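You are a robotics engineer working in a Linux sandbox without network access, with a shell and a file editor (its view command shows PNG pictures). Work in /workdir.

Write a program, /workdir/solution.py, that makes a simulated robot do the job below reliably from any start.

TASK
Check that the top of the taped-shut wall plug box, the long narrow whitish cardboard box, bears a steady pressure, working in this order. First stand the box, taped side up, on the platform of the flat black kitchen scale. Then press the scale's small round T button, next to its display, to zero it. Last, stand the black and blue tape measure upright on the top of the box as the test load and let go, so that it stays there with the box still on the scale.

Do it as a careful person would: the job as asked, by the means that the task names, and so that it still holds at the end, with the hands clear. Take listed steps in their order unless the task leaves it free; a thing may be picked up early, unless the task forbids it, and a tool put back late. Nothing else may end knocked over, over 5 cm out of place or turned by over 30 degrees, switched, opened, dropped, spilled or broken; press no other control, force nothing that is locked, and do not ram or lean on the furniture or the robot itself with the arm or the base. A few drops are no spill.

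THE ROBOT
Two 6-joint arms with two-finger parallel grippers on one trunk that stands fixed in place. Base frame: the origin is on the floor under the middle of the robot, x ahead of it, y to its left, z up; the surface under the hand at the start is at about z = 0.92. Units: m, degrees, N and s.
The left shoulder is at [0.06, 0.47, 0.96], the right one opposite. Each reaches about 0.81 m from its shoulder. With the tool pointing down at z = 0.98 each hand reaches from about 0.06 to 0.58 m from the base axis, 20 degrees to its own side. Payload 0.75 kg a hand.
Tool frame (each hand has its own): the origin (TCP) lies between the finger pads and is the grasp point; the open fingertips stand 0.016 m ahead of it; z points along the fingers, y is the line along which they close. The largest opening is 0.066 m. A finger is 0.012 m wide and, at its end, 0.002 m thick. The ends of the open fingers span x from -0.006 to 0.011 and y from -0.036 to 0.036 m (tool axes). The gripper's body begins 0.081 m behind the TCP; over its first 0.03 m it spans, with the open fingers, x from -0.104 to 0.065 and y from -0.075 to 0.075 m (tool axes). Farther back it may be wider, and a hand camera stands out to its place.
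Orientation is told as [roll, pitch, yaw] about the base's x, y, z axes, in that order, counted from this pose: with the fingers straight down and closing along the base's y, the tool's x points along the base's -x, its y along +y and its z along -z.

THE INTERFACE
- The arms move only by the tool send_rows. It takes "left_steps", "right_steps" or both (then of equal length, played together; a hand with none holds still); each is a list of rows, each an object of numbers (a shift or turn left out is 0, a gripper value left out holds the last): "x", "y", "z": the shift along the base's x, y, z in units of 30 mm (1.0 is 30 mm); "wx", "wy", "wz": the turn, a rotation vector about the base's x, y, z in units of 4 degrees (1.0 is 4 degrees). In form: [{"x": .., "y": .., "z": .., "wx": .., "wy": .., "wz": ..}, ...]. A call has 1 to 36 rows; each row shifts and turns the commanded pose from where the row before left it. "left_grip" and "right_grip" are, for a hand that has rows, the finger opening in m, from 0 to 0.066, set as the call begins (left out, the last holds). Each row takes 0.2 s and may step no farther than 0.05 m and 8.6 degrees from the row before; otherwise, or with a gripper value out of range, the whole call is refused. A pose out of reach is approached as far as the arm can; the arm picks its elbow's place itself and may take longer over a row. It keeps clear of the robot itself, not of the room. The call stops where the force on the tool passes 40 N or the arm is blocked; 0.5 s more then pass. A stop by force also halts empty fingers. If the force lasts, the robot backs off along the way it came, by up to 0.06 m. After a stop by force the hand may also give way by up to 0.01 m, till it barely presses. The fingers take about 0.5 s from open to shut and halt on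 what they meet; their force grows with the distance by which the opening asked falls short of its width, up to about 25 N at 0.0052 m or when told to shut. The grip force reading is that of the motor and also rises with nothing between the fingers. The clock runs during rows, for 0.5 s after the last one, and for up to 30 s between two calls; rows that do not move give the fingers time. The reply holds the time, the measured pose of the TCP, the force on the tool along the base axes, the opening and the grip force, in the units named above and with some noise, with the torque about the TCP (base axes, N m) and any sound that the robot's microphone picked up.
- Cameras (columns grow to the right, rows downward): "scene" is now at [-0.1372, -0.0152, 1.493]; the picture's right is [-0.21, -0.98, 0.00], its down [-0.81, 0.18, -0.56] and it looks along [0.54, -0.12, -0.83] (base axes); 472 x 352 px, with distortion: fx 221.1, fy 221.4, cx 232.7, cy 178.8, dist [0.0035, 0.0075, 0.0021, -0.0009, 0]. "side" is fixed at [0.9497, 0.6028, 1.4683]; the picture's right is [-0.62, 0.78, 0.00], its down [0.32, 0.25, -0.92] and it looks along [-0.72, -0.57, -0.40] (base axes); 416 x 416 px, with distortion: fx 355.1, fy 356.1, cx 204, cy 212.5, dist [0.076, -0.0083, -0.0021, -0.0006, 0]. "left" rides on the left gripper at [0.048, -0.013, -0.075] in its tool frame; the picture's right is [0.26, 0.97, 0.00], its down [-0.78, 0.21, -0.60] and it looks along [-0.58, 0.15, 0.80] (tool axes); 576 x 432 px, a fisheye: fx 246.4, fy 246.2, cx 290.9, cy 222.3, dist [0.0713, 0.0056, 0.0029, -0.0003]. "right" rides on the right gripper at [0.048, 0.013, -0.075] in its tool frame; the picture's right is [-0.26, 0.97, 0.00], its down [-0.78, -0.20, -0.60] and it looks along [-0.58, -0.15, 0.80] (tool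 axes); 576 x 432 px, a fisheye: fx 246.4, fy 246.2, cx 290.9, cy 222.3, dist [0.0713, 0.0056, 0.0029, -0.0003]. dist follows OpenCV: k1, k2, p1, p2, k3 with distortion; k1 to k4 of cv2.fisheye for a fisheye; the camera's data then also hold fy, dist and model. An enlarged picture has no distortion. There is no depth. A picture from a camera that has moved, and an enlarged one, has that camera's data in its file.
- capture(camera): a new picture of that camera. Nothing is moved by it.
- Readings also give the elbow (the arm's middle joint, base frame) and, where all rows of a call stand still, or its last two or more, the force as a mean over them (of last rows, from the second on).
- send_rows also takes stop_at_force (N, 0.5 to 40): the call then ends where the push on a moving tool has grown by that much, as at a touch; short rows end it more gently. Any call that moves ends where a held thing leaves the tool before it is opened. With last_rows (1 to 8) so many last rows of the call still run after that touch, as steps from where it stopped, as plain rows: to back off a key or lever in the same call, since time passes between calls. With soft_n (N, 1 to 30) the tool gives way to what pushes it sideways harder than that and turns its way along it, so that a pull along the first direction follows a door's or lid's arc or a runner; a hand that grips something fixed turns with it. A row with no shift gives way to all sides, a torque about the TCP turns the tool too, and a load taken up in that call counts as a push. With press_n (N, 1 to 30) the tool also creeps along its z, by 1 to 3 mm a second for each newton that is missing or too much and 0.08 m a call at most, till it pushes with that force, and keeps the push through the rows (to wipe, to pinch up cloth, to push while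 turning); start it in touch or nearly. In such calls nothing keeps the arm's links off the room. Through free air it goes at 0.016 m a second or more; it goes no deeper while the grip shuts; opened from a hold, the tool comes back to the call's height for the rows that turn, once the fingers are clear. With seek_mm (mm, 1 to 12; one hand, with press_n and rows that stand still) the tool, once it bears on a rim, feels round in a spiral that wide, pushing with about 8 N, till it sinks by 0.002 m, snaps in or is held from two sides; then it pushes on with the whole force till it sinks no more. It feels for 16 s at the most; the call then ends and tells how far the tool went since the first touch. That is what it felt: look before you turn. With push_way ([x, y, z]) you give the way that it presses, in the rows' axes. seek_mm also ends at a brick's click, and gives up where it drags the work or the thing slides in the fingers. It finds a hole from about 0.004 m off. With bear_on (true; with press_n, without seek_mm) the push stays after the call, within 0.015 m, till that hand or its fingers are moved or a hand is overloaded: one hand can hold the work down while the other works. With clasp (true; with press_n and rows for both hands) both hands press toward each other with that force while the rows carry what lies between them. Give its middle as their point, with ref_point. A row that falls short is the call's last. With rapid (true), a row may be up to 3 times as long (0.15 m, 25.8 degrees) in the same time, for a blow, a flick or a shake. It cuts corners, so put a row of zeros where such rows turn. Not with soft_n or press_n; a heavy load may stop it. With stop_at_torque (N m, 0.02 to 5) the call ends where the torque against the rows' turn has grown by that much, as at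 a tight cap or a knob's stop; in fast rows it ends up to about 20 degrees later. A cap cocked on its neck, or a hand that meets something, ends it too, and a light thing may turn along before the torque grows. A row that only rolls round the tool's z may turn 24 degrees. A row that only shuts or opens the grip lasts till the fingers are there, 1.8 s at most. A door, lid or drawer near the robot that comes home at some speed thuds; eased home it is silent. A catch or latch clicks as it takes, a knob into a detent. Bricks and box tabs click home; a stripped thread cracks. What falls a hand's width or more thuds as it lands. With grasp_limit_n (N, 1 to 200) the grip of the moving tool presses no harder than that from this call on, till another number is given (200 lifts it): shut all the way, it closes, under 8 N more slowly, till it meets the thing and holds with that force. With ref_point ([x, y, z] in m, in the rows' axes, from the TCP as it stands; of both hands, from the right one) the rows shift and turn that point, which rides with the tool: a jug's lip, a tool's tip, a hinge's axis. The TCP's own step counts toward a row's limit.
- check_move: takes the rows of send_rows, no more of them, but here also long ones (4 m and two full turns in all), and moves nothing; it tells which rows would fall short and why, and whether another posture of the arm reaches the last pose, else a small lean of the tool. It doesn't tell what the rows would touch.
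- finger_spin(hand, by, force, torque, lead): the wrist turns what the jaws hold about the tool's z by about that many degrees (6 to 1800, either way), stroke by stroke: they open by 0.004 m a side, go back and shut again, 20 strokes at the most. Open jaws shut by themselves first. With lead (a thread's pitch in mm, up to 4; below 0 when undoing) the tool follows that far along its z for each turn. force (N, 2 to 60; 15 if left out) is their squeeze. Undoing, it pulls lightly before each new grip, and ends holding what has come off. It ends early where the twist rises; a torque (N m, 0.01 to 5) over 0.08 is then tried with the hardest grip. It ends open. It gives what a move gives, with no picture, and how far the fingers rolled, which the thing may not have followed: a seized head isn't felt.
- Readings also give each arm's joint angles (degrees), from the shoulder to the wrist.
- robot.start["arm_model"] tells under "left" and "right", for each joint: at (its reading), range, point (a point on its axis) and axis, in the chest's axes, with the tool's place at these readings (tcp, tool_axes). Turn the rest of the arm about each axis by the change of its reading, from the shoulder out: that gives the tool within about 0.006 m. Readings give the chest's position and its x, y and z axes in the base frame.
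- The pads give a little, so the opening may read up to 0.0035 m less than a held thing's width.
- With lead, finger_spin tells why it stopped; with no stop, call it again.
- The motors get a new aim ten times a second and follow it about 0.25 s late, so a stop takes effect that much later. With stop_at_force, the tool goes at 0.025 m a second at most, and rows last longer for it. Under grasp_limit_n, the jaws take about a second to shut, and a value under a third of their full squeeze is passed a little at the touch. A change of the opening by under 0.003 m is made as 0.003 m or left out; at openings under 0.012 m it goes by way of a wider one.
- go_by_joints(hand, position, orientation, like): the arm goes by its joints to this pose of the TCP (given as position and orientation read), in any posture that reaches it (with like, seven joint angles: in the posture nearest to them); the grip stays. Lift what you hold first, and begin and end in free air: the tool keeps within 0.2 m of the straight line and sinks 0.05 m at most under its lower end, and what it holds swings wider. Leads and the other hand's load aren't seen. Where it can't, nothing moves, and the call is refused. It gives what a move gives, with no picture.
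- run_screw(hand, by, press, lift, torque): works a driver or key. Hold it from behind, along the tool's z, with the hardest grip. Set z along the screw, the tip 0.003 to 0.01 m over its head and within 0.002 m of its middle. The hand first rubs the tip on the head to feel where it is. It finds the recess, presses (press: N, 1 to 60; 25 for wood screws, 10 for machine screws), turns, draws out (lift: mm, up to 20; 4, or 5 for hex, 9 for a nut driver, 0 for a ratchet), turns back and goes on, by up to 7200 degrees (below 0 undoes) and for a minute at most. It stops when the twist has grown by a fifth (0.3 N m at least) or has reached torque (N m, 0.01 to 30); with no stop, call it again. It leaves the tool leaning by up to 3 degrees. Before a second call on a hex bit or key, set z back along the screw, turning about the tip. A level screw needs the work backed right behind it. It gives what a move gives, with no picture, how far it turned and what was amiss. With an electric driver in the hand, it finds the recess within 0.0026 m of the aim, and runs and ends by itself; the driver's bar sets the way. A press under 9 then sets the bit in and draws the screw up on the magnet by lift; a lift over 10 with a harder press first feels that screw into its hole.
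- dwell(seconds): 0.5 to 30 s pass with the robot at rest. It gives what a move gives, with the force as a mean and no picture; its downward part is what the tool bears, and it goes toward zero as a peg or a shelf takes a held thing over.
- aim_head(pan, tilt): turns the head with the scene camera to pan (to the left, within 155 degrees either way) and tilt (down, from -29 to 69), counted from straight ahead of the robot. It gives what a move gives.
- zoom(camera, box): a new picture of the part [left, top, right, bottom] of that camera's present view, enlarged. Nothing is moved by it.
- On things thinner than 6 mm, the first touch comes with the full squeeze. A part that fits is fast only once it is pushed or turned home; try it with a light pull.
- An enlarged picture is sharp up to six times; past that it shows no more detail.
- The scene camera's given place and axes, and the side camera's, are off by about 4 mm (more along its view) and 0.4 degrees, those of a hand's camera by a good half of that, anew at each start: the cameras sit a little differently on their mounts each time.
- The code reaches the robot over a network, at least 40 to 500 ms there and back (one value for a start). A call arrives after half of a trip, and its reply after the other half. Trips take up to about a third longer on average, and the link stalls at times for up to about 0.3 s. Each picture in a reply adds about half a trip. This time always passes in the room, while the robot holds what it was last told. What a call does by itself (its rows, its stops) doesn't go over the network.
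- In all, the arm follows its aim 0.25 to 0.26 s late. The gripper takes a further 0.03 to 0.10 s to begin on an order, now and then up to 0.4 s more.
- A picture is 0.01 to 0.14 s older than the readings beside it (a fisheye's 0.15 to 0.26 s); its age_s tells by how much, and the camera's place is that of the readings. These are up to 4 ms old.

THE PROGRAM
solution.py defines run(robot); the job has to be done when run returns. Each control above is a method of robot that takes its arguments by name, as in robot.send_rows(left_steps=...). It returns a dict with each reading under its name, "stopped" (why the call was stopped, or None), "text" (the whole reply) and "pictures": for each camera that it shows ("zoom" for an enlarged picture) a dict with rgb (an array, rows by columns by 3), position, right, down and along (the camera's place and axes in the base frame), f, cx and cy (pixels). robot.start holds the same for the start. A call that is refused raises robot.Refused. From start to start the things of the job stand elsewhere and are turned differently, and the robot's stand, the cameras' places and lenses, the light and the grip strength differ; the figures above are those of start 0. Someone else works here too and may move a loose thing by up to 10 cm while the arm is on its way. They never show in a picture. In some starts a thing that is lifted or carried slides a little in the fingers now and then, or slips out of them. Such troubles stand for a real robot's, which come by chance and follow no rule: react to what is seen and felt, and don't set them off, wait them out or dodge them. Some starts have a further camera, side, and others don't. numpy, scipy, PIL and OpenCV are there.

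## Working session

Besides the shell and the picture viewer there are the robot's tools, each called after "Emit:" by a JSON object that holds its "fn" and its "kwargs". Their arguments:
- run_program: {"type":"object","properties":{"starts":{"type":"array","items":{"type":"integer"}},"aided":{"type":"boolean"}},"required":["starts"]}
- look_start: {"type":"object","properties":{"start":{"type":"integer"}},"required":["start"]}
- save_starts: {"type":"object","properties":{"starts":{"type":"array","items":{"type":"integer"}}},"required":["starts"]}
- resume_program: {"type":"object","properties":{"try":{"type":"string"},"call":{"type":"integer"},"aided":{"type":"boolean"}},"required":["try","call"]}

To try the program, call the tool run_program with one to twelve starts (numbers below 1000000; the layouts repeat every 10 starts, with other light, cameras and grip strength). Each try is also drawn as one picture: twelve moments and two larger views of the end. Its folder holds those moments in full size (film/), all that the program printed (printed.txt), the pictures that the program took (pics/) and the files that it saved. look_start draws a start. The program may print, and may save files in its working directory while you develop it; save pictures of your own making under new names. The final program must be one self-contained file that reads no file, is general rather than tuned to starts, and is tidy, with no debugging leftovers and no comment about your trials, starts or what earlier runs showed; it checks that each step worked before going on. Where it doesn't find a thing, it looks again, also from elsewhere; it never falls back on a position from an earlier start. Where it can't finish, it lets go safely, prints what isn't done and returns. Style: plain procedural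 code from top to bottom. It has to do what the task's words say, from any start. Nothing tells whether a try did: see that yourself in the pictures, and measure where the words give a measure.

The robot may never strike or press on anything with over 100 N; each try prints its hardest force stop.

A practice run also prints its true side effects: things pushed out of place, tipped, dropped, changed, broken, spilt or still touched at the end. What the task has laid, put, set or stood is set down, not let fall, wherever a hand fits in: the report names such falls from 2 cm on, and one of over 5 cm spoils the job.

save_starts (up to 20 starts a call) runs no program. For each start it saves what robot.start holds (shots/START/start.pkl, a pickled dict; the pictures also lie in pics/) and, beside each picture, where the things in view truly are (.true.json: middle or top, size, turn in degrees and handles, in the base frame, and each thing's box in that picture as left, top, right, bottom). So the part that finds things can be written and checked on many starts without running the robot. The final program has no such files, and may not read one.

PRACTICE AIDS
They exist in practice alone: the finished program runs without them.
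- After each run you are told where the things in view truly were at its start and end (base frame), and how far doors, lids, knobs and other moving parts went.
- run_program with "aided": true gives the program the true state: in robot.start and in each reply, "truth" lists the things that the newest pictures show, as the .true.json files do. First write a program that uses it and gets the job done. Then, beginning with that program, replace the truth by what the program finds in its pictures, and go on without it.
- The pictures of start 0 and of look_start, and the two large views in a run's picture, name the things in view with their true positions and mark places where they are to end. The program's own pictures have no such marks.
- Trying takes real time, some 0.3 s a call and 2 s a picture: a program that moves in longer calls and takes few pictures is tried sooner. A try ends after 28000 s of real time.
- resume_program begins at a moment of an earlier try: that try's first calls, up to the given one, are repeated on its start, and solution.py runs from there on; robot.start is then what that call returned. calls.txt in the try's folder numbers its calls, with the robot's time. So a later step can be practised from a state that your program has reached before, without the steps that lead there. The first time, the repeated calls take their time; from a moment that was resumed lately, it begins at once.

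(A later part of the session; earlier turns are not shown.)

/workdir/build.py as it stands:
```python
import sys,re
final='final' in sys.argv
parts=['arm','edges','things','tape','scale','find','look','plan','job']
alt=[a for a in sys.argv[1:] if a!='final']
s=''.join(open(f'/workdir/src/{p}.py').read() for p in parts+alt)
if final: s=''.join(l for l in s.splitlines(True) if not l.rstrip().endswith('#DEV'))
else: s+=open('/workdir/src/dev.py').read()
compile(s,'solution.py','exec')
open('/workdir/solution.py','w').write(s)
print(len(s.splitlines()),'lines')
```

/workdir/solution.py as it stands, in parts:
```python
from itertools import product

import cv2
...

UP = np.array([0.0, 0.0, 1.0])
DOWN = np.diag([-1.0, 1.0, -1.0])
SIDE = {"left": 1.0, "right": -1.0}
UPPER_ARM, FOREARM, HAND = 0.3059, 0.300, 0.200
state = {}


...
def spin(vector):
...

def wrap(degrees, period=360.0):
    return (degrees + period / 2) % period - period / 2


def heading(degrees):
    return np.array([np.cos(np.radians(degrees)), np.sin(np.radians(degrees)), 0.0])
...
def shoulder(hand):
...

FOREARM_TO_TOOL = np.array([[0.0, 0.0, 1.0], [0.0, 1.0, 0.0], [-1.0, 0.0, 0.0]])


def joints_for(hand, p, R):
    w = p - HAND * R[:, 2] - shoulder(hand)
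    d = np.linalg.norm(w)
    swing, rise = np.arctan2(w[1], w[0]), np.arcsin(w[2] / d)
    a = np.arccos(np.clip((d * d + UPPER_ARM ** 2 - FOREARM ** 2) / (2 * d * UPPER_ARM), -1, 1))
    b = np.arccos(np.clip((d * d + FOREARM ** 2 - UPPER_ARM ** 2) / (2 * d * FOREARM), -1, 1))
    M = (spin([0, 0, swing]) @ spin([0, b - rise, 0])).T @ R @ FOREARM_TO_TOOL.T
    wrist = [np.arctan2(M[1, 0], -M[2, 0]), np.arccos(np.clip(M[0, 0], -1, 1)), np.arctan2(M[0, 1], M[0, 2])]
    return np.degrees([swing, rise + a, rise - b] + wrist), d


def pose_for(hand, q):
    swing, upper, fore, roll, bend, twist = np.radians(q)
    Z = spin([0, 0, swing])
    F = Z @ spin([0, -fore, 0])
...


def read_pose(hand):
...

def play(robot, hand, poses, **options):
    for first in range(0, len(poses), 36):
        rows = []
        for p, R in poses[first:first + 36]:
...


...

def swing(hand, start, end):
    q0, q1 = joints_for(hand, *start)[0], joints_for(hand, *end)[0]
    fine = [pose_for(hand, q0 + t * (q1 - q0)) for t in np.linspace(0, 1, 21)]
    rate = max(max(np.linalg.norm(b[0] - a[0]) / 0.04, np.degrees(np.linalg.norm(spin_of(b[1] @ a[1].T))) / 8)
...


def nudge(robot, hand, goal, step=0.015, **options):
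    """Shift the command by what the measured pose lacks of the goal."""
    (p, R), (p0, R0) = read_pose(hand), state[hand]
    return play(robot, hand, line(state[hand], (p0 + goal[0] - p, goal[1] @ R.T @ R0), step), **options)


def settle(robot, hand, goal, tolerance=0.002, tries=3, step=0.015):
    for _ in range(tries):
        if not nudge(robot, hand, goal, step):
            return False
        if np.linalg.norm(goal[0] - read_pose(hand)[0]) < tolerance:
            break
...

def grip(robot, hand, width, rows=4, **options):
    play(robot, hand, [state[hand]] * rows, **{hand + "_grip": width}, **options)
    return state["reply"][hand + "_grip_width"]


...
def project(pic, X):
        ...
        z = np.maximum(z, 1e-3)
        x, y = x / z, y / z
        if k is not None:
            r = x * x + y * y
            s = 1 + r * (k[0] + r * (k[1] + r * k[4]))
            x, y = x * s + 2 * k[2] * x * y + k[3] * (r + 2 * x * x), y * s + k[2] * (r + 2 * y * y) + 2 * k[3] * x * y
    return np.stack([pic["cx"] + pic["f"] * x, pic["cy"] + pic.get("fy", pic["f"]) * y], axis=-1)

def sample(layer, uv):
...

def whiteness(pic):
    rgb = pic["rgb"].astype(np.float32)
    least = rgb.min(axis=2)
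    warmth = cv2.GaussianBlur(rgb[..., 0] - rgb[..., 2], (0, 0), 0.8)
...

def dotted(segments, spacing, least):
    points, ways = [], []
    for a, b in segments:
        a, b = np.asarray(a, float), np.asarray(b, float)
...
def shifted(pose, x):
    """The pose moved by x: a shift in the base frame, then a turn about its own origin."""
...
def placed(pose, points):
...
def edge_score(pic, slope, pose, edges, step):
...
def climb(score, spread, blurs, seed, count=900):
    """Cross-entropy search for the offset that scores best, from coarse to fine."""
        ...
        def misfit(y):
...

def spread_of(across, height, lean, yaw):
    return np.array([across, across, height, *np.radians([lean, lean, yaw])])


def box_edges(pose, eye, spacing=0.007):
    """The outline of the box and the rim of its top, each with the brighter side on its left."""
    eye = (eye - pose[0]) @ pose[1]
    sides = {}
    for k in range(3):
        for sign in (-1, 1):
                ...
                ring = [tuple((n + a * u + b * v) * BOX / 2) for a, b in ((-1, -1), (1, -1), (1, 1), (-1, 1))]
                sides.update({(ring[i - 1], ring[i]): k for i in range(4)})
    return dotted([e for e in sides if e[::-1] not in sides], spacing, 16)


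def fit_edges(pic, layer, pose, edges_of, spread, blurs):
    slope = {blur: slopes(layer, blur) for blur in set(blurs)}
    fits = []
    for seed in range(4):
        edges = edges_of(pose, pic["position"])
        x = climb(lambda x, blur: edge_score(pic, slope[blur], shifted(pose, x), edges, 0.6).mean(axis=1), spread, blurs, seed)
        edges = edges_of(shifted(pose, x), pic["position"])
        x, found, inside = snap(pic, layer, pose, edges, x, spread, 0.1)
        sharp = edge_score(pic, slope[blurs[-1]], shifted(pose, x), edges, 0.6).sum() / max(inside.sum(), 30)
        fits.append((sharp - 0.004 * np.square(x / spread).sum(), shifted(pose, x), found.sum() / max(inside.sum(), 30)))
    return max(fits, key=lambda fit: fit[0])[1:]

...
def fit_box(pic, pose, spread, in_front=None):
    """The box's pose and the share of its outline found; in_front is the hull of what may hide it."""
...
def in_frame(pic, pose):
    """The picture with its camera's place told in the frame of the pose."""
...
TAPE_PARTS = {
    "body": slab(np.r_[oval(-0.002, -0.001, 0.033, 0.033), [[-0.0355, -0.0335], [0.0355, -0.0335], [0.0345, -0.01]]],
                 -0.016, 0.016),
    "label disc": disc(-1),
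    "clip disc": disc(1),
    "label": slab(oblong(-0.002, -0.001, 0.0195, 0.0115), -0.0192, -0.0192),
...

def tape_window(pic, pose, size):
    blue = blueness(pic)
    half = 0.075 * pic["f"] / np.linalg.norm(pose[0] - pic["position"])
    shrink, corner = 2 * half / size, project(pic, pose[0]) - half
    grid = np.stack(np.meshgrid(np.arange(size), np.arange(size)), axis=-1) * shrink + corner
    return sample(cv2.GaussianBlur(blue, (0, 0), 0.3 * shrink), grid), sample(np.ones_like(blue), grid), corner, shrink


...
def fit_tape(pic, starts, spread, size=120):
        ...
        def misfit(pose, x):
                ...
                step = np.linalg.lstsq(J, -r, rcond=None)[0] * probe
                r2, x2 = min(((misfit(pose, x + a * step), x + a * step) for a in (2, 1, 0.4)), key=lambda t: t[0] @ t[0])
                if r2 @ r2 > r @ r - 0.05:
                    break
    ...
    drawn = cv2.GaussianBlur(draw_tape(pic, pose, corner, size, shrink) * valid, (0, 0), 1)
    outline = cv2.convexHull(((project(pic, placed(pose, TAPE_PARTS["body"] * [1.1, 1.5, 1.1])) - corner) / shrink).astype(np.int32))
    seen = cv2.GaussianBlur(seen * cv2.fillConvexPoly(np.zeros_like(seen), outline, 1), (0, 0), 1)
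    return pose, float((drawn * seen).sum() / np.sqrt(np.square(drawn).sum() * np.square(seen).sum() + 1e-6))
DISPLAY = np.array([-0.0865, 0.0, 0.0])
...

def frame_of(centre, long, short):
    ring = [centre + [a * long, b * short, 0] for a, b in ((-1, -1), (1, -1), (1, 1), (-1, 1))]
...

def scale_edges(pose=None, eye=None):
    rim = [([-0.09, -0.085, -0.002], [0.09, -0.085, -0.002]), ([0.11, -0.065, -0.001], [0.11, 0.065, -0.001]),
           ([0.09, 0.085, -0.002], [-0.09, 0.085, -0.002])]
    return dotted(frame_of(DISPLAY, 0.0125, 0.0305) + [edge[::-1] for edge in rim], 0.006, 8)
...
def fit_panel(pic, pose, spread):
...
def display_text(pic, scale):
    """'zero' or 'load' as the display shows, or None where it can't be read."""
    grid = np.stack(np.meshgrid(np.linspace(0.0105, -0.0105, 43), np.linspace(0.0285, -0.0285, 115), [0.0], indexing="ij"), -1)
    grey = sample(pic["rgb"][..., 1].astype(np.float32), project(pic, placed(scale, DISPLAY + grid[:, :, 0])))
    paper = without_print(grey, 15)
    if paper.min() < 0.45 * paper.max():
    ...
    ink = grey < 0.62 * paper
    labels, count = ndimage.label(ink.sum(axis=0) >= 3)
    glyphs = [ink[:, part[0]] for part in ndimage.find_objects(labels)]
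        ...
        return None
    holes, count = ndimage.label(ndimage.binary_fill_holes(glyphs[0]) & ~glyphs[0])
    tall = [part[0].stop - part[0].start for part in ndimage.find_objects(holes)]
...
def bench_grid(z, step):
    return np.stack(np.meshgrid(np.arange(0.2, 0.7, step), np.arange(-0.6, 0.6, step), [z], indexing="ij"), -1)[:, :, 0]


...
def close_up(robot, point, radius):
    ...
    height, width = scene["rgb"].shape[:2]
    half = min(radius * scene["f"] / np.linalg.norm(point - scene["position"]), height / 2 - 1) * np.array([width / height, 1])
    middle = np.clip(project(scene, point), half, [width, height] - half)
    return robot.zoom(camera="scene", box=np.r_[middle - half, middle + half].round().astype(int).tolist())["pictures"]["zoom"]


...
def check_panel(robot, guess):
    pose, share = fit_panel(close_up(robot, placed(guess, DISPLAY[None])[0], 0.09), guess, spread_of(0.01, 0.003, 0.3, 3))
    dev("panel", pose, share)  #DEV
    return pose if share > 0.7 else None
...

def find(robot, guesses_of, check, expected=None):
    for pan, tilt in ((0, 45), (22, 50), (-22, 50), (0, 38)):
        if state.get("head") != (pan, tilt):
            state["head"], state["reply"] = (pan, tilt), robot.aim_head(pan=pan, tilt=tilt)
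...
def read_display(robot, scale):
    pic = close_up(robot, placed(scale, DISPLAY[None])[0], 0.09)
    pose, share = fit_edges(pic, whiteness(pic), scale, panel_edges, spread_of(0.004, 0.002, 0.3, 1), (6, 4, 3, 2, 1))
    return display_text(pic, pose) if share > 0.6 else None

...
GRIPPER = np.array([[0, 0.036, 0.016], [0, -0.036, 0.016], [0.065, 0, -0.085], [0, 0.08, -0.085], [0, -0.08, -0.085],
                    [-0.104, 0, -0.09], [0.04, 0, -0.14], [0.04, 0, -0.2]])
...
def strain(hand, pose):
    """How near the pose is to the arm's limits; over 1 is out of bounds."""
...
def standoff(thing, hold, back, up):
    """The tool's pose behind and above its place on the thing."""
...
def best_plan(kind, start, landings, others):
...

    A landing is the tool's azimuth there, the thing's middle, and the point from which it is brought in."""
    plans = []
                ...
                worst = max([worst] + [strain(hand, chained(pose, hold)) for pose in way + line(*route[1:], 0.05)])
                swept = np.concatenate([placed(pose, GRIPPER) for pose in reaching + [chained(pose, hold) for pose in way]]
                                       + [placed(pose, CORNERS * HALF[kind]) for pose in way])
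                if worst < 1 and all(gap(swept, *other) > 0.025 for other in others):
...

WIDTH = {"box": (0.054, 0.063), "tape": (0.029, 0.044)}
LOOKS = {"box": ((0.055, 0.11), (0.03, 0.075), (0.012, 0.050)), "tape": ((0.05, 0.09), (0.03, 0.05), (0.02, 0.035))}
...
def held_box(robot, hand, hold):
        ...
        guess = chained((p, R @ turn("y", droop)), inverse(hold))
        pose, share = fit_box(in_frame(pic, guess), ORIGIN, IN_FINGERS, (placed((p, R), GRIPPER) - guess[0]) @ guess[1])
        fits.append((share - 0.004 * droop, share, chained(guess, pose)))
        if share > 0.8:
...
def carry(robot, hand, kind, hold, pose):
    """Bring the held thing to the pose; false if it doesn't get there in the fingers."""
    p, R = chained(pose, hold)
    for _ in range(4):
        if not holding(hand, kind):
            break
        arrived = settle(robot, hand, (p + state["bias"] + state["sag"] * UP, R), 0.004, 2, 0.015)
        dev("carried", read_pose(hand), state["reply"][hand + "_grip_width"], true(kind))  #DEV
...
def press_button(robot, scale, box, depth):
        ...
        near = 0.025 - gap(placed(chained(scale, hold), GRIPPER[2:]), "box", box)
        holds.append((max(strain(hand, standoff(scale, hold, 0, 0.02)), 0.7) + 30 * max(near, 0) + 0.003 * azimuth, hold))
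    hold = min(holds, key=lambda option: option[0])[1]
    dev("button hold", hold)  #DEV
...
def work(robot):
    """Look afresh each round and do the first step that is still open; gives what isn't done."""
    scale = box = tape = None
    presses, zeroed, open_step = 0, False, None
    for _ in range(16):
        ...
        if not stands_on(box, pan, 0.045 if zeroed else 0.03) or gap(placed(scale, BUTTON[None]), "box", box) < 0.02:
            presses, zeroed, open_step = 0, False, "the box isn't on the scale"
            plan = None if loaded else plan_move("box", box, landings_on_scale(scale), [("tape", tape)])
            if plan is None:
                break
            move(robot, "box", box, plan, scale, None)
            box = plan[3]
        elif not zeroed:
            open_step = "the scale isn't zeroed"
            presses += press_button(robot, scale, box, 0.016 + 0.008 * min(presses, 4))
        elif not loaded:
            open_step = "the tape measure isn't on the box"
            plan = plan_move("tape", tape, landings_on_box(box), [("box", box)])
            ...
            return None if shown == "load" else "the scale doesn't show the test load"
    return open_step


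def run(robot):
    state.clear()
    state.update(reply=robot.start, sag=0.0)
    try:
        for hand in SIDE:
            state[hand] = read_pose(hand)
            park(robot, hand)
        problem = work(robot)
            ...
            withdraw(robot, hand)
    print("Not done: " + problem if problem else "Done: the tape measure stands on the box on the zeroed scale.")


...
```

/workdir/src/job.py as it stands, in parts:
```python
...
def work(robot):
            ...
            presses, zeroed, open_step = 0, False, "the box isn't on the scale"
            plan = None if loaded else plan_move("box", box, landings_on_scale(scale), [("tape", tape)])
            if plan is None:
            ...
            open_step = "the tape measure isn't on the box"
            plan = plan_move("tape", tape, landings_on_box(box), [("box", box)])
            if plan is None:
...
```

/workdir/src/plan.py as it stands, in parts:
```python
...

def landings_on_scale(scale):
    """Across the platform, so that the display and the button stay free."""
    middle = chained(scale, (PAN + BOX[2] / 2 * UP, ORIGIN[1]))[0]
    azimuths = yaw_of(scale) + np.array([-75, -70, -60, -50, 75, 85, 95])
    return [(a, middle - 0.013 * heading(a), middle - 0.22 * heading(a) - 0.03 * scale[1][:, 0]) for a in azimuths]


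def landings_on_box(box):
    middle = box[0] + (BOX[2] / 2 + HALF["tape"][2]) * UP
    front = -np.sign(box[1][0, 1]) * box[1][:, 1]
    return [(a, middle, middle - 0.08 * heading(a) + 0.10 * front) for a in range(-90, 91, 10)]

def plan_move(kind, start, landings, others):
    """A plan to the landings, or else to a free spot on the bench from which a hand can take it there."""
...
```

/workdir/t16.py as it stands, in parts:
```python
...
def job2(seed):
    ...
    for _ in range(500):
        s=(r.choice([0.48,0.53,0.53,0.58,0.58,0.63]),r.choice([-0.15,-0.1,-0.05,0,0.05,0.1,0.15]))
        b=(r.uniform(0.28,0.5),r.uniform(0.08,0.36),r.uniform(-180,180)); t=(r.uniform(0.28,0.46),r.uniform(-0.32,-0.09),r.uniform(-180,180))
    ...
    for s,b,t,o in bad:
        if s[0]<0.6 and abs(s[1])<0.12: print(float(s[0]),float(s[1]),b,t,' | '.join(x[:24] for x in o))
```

```bash
cd /workdir && python3 - <<'EOF'
import re
p='src/plan.py'; s=open(p).read()
s=s.replace('''def landings_on_scale(scale):
    """Across the platform, so that the display and the button stay free."""
    middle = chained(scale, (PAN + BOX[2] / 2 * UP, ORIGIN[1]))[0]
    azimuths = yaw_of(scale) + np.array([-75, -70, -60, -50, 75, 85, 95])
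    return [(a, middle - 0.013 * heading(a), middle - 0.22 * heading(a) - 0.03 * scale[1][:, 0]) for a in azimuths]


def landings_on_box(box):
    middle = box[0] + (BOX[2] / 2 + HALF["tape"][2]) * UP
    front''','''def landings_on_scale(scale, short):
    """Across the platform, so that the display and the button stay free."""
    middle = chained(scale, (PAN + BOX[2] / 2 * UP - [short / 2, 0, 0], ORIGIN[1]))[0]
    azimuths = yaw_of(scale) + np.array([-75, -70, -60, -50, 75, 85, 95])
    return [(a, middle - 0.013 * heading(a), middle - 0.22 * heading(a) - 0.03 * scale[1][:, 0]) for a in azimuths]


def landings_on_box(box, short):
    middle = box[0] + (BOX[2] / 2 + HALF["tape"][2]) * UP - short * np.sign(box[1][0, 0]) * box[1][:, 0]
    front''')
s=s[:s.index('def plan_move')]+'''def plan_move(kind, start, support, others):
    """A plan to the support's middle, or a little short of it, if need be by way of a free spot on the bench."""
    plan = None
    for short in (0.0, 0.035):
        landings = (landings_on_scale if kind == "box" else landings_on_box)(support, short)
        plan = plan or best_plan(kind, start, landings, others)
        for y, azimuth in product((0.0, 0.08, -0.08), (0, 30, -30)):
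            spot = upright(0.335 - HALF[kind][0] / 4, y, BENCH + HALF[kind][2], azimuth)
            if not plan and best_plan(kind, spot, landings, others):
                plan = best_plan(kind, start, [(a, spot[0], spot[0]) for a in (azimuth, azimuth + 180)], others)
    return plan
'''
open(p,'w').write(s)
p='src/job.py'; s=open(p).read()
s=s.replace('landings_on_scale(scale)','scale').replace('landings_on_box(box)','box'); open(p,'w').write(s)
p='t5.py'; s=open(p).read()
s=s.replace('landings_on_scale(scale)','scale').replace('landings_on_box(box)','box'); open(p,'w').write(s)
p='t16.py'; s=open(p).read()
s=s.replace('[0.48,0.53,0.53,0.58,0.58,0.63]','[0.6,0.615,0.63]').replace('if s[0]<0.6 and abs(s[1])<0.12: print','if 0: print'); open(p,'w').write(s)
EOF
grep -n "plan_move" src/job.py; python3 t5.py; time python3 t16.py 120
```

```text
222:            plan = None if loaded else plan_move("box", box, scale, [("tape", tape)])
232:            plan = plan_move("tape", tape, box, [("box", box)])
0 B l tilt 55 az -13->-60 lift 0.04 s 0.07 0.93 to [ 0.54 -0.09] | T r tilt 45 az 4->40 lift 0.04 s 0.56 0.62 to [ 0.54 -0.09] 0.5
1 B l tilt 40 az -15->-50 lift 0.04 s 0.32 0.65 to [0.54 0.01] | T r tilt 60 az 104->50 lift 0.04 s 0.38 0.73 to [0.54 0.01] 0.4
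2 B l tilt 40 az 26->-50 lift 0.04 s 0.14 0.65 to [0.54 0.01] | T r tilt 55 az 39->40 lift 0.04 s 0.93 0.90 to [0.54 0.01] 0.4
3 B l tilt 40 az -5->-50 lift 0.04 s 0.00 0.65 to [0.54 0.01] | T r tilt 60 az -38->40 lift 0.04 s 0.49 0.73 to [0.54 0.01] 0.4
4 B l tilt 40 az -56->-50 lift 0.04 s 0.40 0.65 to [0.54 0.01] | T r tilt 60 az -2->40 lift 0.04 s 0.40 0.73 to [0.54 0.01] 0.4
5 B l tilt 25 az -118->-50 lift 0.04 s 0.00 0.60 to [0.54 0.11] | T r tilt 25 az -2->0 lift 0.04 s 0.00 0.59 to [0.33 0.  ] | T l tilt 45 az 0->-50 lift 0.04 s 0.08 0.53 to [0.54 0.11] 1.2
6 B l tilt 45 az -96->-50 lift 0.04 s 0.16 0.55 to [0.59 0.06] | T r tilt 25 az -7->0 lift 0.04 s 0.00 0.59 to [0.33 0.  ] | T l tilt 60 az 0->-40 lift 0.04 s 0.12 0.63 to [0.59 0.06] 1.1
7 B l tilt 40 az -71->-50 lift 0.04 s 0.06 0.65 to [0.54 0.01] | T r tilt 60 az -55->40 lift 0.04 s 0.40 0.73 to [0.54 0.01] 0.4
8 B l tilt 55 az 2->-50 lift 0.04 s 0.11 0.87 to [ 0.54 -0.09] | T r tilt 45 az 58->40 lift 0.04 s 0.02 0.60 to [ 0.54 -0.09] 0.5
9 B l tilt 40 az -109->-50 lift 0.04 s 0.12 0.65 to [0.54 0.01] | T r tilt 60 az -40->40 lift 0.04 s 0.47 0.73 to [0.54 0.01] 0.7
0.6 -0.15:5/B0/T0 -0.1:6/B0/T0 -0.05:5/B0/T0 0.0:3/B0/T0 0.05:6/B0/T0 0.1:7/B0/T0 0.15:6/B0/T0
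0.615 -0.15:1/B0/T0 -0.1:6/B0/T0 -0.05:7/B0/T0 0.0:5/B0/T0 0.05:5/B0/T0 0.1:5/B0/T0 0.15:6/B0/T0
0.63 -0.15:6/B0/T0 -0.1:6/B0/T0 -0.05:7/B7/T0 0.0:8/B0/T8 0.05:9/B0/T0 0.1:6/B0/T0 0.15:5/B0/T0
real	2m52.864s
user	5m29.232s
sys	0m0.104s
```

```bash
cd /workdir && cp -r src src_014 && python3 - <<'EOF'
def sub(p,*pairs):
    p=f'src/{p}.py'; s=open(p).read()
    for a,b in pairs:
        assert s.count(a)==1,(p,a,s.count(a))
        s=s.replace(a,b)
    open(p,'w').write(s)
def head(p,title):
    p=f'src/{p}.py'; s=open(p).read()
    open(p,'w').write('\n\n# '+title+'\n\n'+s.lstrip('\n'))
sub('arm',('from itertools import product\n','''"""Stand the box on the scale, zero the scale, then stand the tape measure on the box.

The things are found by fitting their shapes to the scene camera's pictures, and each hand homes in with its own
camera. A pose is a pair of position and rotation matrix, in the base frame unless told otherwise.
"""
from itertools import product
'''),
('UP = np.array','# Poses and arm motion\n\nUP = np.array'),
('\n\nFOREARM_TO_TOOL = np.array([[0.0, 0.0, 1.0], [0.0, 1.0, 0.0], [-1.0, 0.0, 0.0]])\n',''),
('state = {}\n','FOREARM_TO_TOOL = np.array([[0.0, 0.0, 1.0], [0.0, 1.0, 0.0], [-1.0, 0.0, 0.0]])\nstate = {}\n'),
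('def wrap(degrees, period=360.0):\n    return (degrees + period / 2) % period - period / 2\n\n\n',''),
('def joints_for(hand, p, R):\n','def joints_for(hand, p, R):\n    """The arm\'s six angles for a pose of the tool, and how far the wrist then is from the shoulder."""\n'),
('def play(robot, hand, poses, **options):\n','def play(robot, hand, poses, **options):\n    """Send the hand through the poses; false if it was stopped. state[hand] keeps the commanded pose."""\n'),
('def swing(hand, start, end):\n','def swing(hand, start, end):\n    """The poses along which the joints turn evenly from start to end."""\n'),
('    swing, rise = np.arctan2','    pan, rise = np.arctan2'),('(spin([0, 0, swing]) @','(spin([0, 0, pan]) @'),('np.degrees([swing, rise','np.degrees([pan, rise'),
('    swing, upper, fore','    pan, upper, fore'),('Z = spin([0, 0, swing])','Z = spin([0, 0, pan])'),
('def nudge(robot, hand, goal, step=0.015, **options):','def nudge(robot, hand, goal):'),
('goal[1] @ R.T @ R0), step), **options)','goal[1] @ R.T @ R0), 0.015))'),
('''def settle(robot, hand, goal, tolerance=0.002, tries=3, step=0.015):
    for _ in range(tries):
        if not nudge(robot, hand, goal, step):
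            return False
        if np.linalg.norm(goal[0] - read_pose(hand)[0]) < tolerance:''','''def settle(robot, hand, goal):
    for _ in range(2):
        if not nudge(robot, hand, goal):
            return False
        if np.linalg.norm(goal[0] - read_pose(hand)[0]) < 0.004:'''),
('''    play(robot, hand, [state[hand]] * rows, **{hand + "_grip": width}, **options)
    return state["reply"][hand + "_grip_width"]
''','''    play(robot, hand, [state[hand]] * rows, **{hand + "_grip": width}, **options)
'''))
sub('edges',('''        x, y = x / z, y / z
''','''        x, y = x / z, y / z
'''),
('            x, y = x * s + 2 * k[2] * x * y + k[3] * (r + 2 * x * x), y * s + k[2] * (r + 2 * y * y) + 2 * k[3] * x * y\n',
 '            x, y = (x * s + 2 * k[2] * x * y + k[3] * (r + 2 * x * x),\n                    y * s + 2 * k[3] * x * y + k[2] * (r + 2 * y * y))\n'),
('def whiteness(pic):\n','def whiteness(pic):\n    """Brightness on a log scale, in which wood and other warm colours count less."""\n'),
('def dotted(segments, spacing, least):\n','def dotted(segments, spacing, least):\n    """Points along the segments, and the direction at each."""\n'))
sub('things',('"""The outline of the box and the rim of its top, each with the brighter side on its left."""','"""The outline of the box as seen from the eye, each edge with the box on its left."""'),
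('def box_edges(pose, eye, spacing=0.007):','def box_edges(pose, eye):'),
('    sides = {}\n','    sides = []\n'),('sides.update({(ring[i - 1], ring[i]): k for i in range(4)})','sides += [(ring[i - 1], ring[i]) for i in range(4)]'),
('not in sides], spacing, 16)','not in sides], 0.007, 16)'),
('def spread_of(across, height, lean, yaw):\n','def spread_of(across, height, lean, yaw):\n    """How far a pose may be off, in metres and degrees."""\n'),
('def fit_edges(pic, layer, pose, edges_of, spread, blurs):\n','def fit_edges(pic, layer, pose, edges_of, spread, blurs):\n    """The pose near the given one whose edges best match the picture, and the share of them found."""\n'),
('        x = climb(lambda x, blur: edge_score(pic, slope[blur], shifted(pose, x), edges, 0.6).mean(axis=1), spread, blurs, seed)\n',
 '        x = climb(lambda x, blur: edge_score(pic, slope[blur], shifted(pose, x), edges, 0.6).mean(axis=1),\n                  spread, blurs, seed)\n'),
('        sharp = edge_score(pic, slope[blurs[-1]], shifted(pose, x), edges, 0.6).sum() / max(inside.sum(), 30)\n        fits.append((sharp - 0.004 * np.square(x / spread).sum(), shifted(pose, x), found.sum() / max(inside.sum(), 30)))\n',
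 '        count = max(inside.sum(), 30)\n        sharp = edge_score(pic, slope[blurs[-1]], shifted(pose, x), edges, 0.6).sum() / count\n        fits.append((sharp - 0.004 * np.square(x / spread).sum(), shifted(pose, x), found.sum() / count))\n'))
sub('tape',('''                r2, x2 = min(((misfit(pose, x + a * step), x + a * step) for a in (2, 1, 0.4)), key=lambda t: t[0] @ t[0])
''','''                options = [(misfit(pose, x + a * step), x + a * step) for a in (2, 1, 0.4)]
                r2, x2 = min(options, key=lambda option: option[0] @ option[0])
'''),
('''    outline = cv2.convexHull(((project(pic, placed(pose, TAPE_PARTS["body"] * [1.1, 1.5, 1.1])) - corner) / shrink).astype(np.int32))
''','''    body = project(pic, placed(pose, TAPE_PARTS["body"] * [1.1, 1.5, 1.1]))
    outline = cv2.convexHull(((body - corner) / shrink).astype(np.int32))
'''),
('def tape_window(pic, pose, size):\n','def tape_window(pic, pose, size):\n    """The blue around the pose, which of it lies in the picture, and the window\'s corner and scale."""\n'),
('    return sample(cv2.GaussianBlur(blue, (0, 0), 0.3 * shrink), grid), sample(np.ones_like(blue), grid), corner, shrink\n',
 '    seen = sample(cv2.GaussianBlur(blue, (0, 0), 0.3 * shrink), grid)\n    return seen, sample(np.ones_like(blue), grid), corner, shrink\n'))
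sub('scale',('''    grid = np.stack(np.meshgrid(np.linspace(0.0105, -0.0105, 43), np.linspace(0.0285, -0.0285, 115), [0.0], indexing="ij"), -1)
    grey = sample(pic["rgb"][..., 1].astype(np.float32), project(pic, placed(scale, DISPLAY + grid[:, :, 0])))
''','''    grid = flat_grid(np.linspace(0.0105, -0.0105, 43), np.linspace(0.0285, -0.0285, 115), 0.0)
    grey = sample(pic["rgb"][..., 1].astype(np.float32), project(pic, placed(scale, DISPLAY + grid)))
'''),('labels, count = ','labels, _ = '),('holes, count = ','holes, _ = '),
('def frame_of(centre','def flat_grid(xs, ys, z):\n    return np.stack(np.meshgrid(xs, ys, [z], indexing="ij"), -1)[:, :, 0]\n\n\ndef frame_of(centre'),
('def scale_edges(pose=None, eye=None):\n','def scale_edges(pose=None, eye=None):\n    """The display\'s frame and the rim of the scale\'s top."""\n'))
sub('find',('    return np.stack(np.meshgrid(np.arange(0.2, 0.7, step), np.arange(-0.6, 0.6, step), [z], indexing="ij"), -1)[:, :, 0]\n','    return flat_grid(np.arange(0.2, 0.7, step), np.arange(-0.6, 0.6, step), z)\n'))
sub('look',('''    half = min(radius * scene["f"] / np.linalg.norm(point - scene["position"]), height / 2 - 1) * np.array([width / height, 1])
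    middle = np.clip(project(scene, point), half, [width, height] - half)
    return robot.zoom(camera="scene", box=np.r_[middle - half, middle + half].round().astype(int).tolist())["pictures"]["zoom"]
''','''    pixels = radius * scene["f"] / np.linalg.norm(point - scene["position"])
    half = min(pixels, height / 2 - 1) * np.array([width / height, 1])
    middle = np.clip(project(scene, point), half, [width, height] - half)
    window = np.r_[middle - half, middle + half].round().astype(int).tolist()
    return robot.zoom(camera="scene", box=window)["pictures"]["zoom"]
'''),
('''    pose, share = fit_panel(close_up(robot, placed(guess, DISPLAY[None])[0], 0.09), guess, spread_of(0.01, 0.003, 0.3, 3))
''','''    pic = close_up(robot, placed(guess, DISPLAY[None])[0], 0.09)
    pose, share = fit_panel(pic, guess, spread_of(0.01, 0.003, 0.3, 3))
'''),
('def find(robot, guesses_of, check, expected=None):\n','def find(robot, guesses_of, check, expected=None):\n    """Search the bench from several head poses; gives the first pose that a close-up bears out, or None."""\n'),
('''    pose, share = fit_edges(pic, whiteness(pic), scale, panel_edges, spread_of(0.004, 0.002, 0.3, 1), (6, 4, 3, 2, 1))
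''','''    spread = spread_of(0.004, 0.002, 0.3, 1)
    pose, share = fit_edges(pic, whiteness(pic), scale, panel_edges, spread, (6, 4, 3, 2, 1))
'''))
sub('plan',('[short / 2, 0, 0]','[0.4 * short, 0, 0]'),
('''                swept = np.concatenate([placed(pose, GRIPPER) for pose in reaching + [chained(pose, hold) for pose in way]]
''','''                tools = reaching + [chained(pose, hold) for pose in way]
                swept = np.concatenate([placed(pose, GRIPPER) for pose in tools]
'''),
('''    A landing is the tool's azimuth there, the thing's middle, and the point from which it is brought in."""''','''    A hold is the tool's pose in the thing's frame. A landing is the tool's azimuth there, the thing's middle, and
    the point from which it is brought in."""'''))
sub('job',('settle(robot, hand, (p + state["bias"] + state["sag"] * UP, R), 0.004, 2, 0.015)','settle(robot, hand, (p + state["bias"] + state["sag"] * UP, R))'),
('''        pose, share = fit_box(in_frame(pic, guess), ORIGIN, IN_FINGERS, (placed((p, R), GRIPPER) - guess[0]) @ guess[1])
''','''        gripper = (placed((p, R), GRIPPER) - guess[0]) @ guess[1]
        pose, share = fit_box(in_frame(pic, guess), ORIGIN, IN_FINGERS, gripper)
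'''),
('''    """Bring the held thing to the pose; false if it doesn't get there in the fingers."""''','''    """Bring the held thing to the pose; false if it doesn't get there in the fingers.

    The bias is how far the hand's readings lie from the scene camera's view, the sag how low the box's end hangs."""'''),
('''        holds.append((max(strain(hand, standoff(scale, hold, 0, 0.02)), 0.7) + 30 * max(near, 0) + 0.003 * azimuth, hold))
''','''        effort = max(strain(hand, standoff(scale, hold, 0, 0.02)), 0.7)
        holds.append((effort + 30 * max(near, 0) + 0.003 * azimuth, hold))
'''),
('WIDTH = {','STEPS = ("standing the box on the scale", "zeroing the scale", "standing the tape measure on the box")\nWIDTH = {'),
('gives what isn\'t done."""','gives why it can\'t finish, or None."""'),
('presses, zeroed, open_step = 0, False, None','presses, zeroed = 0, False'),
('''presses, zeroed, open_step = 0, False, "the box isn't on the scale"''','''presses, zeroed, state["done"] = 0, False, 0'''),
('''            if plan is None:
                break
            move(robot, "box"''','''            if plan is None:
                return "no hand can take the box there"
            move(robot, "box"'''),
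('''            open_step = "the scale isn't zeroed"''','''            state["done"] = 1'''),
('''            open_step = "the tape measure isn't on the box"''','''            state["done"] = 2'''),
('''            if plan is None:
                break
            move(robot, "tape"''','''            if plan is None:
                return "no hand can take the tape measure there"
            move(robot, "tape"'''),
('    return open_step\n','    return "the step kept failing"\n'),
('state.update(reply=robot.start, sag=0.0)\n    try:\n        for hand in SIDE:\n            state[hand] = read_pose(hand)\n            park','state.update(reply=robot.start, sag=0.0, done=0)\n    try:\n        for hand in SIDE:\n            state[hand] = read_pose(hand)\n            park'),
('''    print("Not done: " + problem if problem else "Done: the tape measure stands on the box on the zeroed scale.")
''','''    if problem:
        print(f"Not done: {', '.join(STEPS[state['done']:])}; {problem}.")
    else:
        print("Done: the tape measure stands on the box on the zeroed scale.")
'''))
for p,t in (('edges','Fitting edges to a picture'),('things','The box and the fingers in a picture'),('tape','The tape measure in a picture'),('scale','The scale in a picture'),('find','Where on the bench the things may be'),('look','Looking'),('plan','Planning a move'),('job','The job')): head(p,t)
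EOF
python3 build.py final && awk 'length>120{print FILENAME": "FNR": "length}' solution.py; python3 -m pyflakes solution.py 2>&1 | head; python3 - <<'EOF'
import ast,re
s=open('/workdir/solution.py').read(); t=ast.parse(s)
names=[n.name for n in t.body if isinstance(n,ast.FunctionDef)]+[x.id for n in t.body if isinstance(n,ast.Assign) for tg in n.targets for x in ast.walk(tg) if isinstance(x,ast.Name)]
print([n for n in names if len(re.findall(r'\b'+n+r'\b',s))<2])
import builtins
defined=set(names)|set(dir(builtins))|{'np','cv2','ndimage','least_squares','Rotation','product'}
for f in t.body:
    if isinstance(f,ast.FunctionDef):
        loc={a.arg for n in ast.walk(f) if isinstance(n,ast.arguments) for a in n.args+([n.kwarg] if n.kwarg else [])}|{n.id for n in ast.walk(f) if isinstance(n,ast.Name) and isinstance(n.ctx,ast.Store)}|{n.name for n in ast.walk(f) if isinstance(n,(ast.FunctionDef,ast.ExceptHandler))}
        u={n.id for n in ast.walk(f) if isinstance(n,ast.Name) and isinstance(n.ctx,ast.Load)}
        if u-loc-defined: print('undefined',f.name,u-loc-defined)
        un={n.id for n in ast.walk(f) if isinstance(n,ast.Name) and isinstance(n.ctx,ast.Store)}-u-{'_'}
        if un: print('unused',f.name,un)
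        sh=(loc-{f.name})&set(names)
        if sh: print('shadow',f.name,sh)
EOF
grep -n -i -E "dev|truth|keep\(|pickle|open\(" solution.py; sed -n 1,40p solution.py
```

```text
959 lines
solution.py: 293: 127
solution.py: 297: 121
solution.py: 435: 122
solution.py: 443: 133
solution.py: 482: 127
solution.py: 562: 127
solution.py: 564: 127
solution.py: 593: 122
solution.py: 685: 123
solution.py: 880: 122
python3.13: No module named pyflakes
['run']
unused slid_onto_blue {'valid'}
shadow fit_tape {'gap'}
unused display_text {'count'}
"""Stand the box on the scale, zero the scale, then stand the tape measure on the box.

The things are found by fitting their shapes to the scene camera's pictures, and each hand homes in with its own
camera. A pose is a pair of position and rotation matrix, in the base frame unless told otherwise.
"""
from itertools import product

import cv2
import numpy as np
from scipy import ndimage
from scipy.optimize import least_squares
from scipy.spatial.transform import Rotation

# Poses and arm motion

UP = np.array([0.0, 0.0, 1.0])
DOWN = np.diag([-1.0, 1.0, -1.0])
SIDE = {"left": 1.0, "right": -1.0}
UPPER_ARM, FOREARM, HAND = 0.3059, 0.300, 0.200
FOREARM_TO_TOOL = np.array([[0.0, 0.0, 1.0], [0.0, 1.0, 0.0], [-1.0, 0.0, 0.0]])
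state = {}


def turn(axis, degrees):
    return Rotation.from_euler(axis, degrees, degrees=True).as_matrix()


def spin(vector):
    return cv2.Rodrigues(np.asarray(vector, float))[0]


def spin_of(R):
    return Rotation.from_matrix(R).as_rotvec()


def heading(degrees):
    return np.array([np.cos(np.radians(degrees)), np.sin(np.radians(degrees)), 0.0])


def tool_axes(azimuth, tilt):Traceback (most recent call last):
  File "<stdin>", line 41, in <module>
  File "<stdin>", line 4, in sub
AssertionError: ('src/edges.py', '        x, y = x / z, y / z\n', 0)
```

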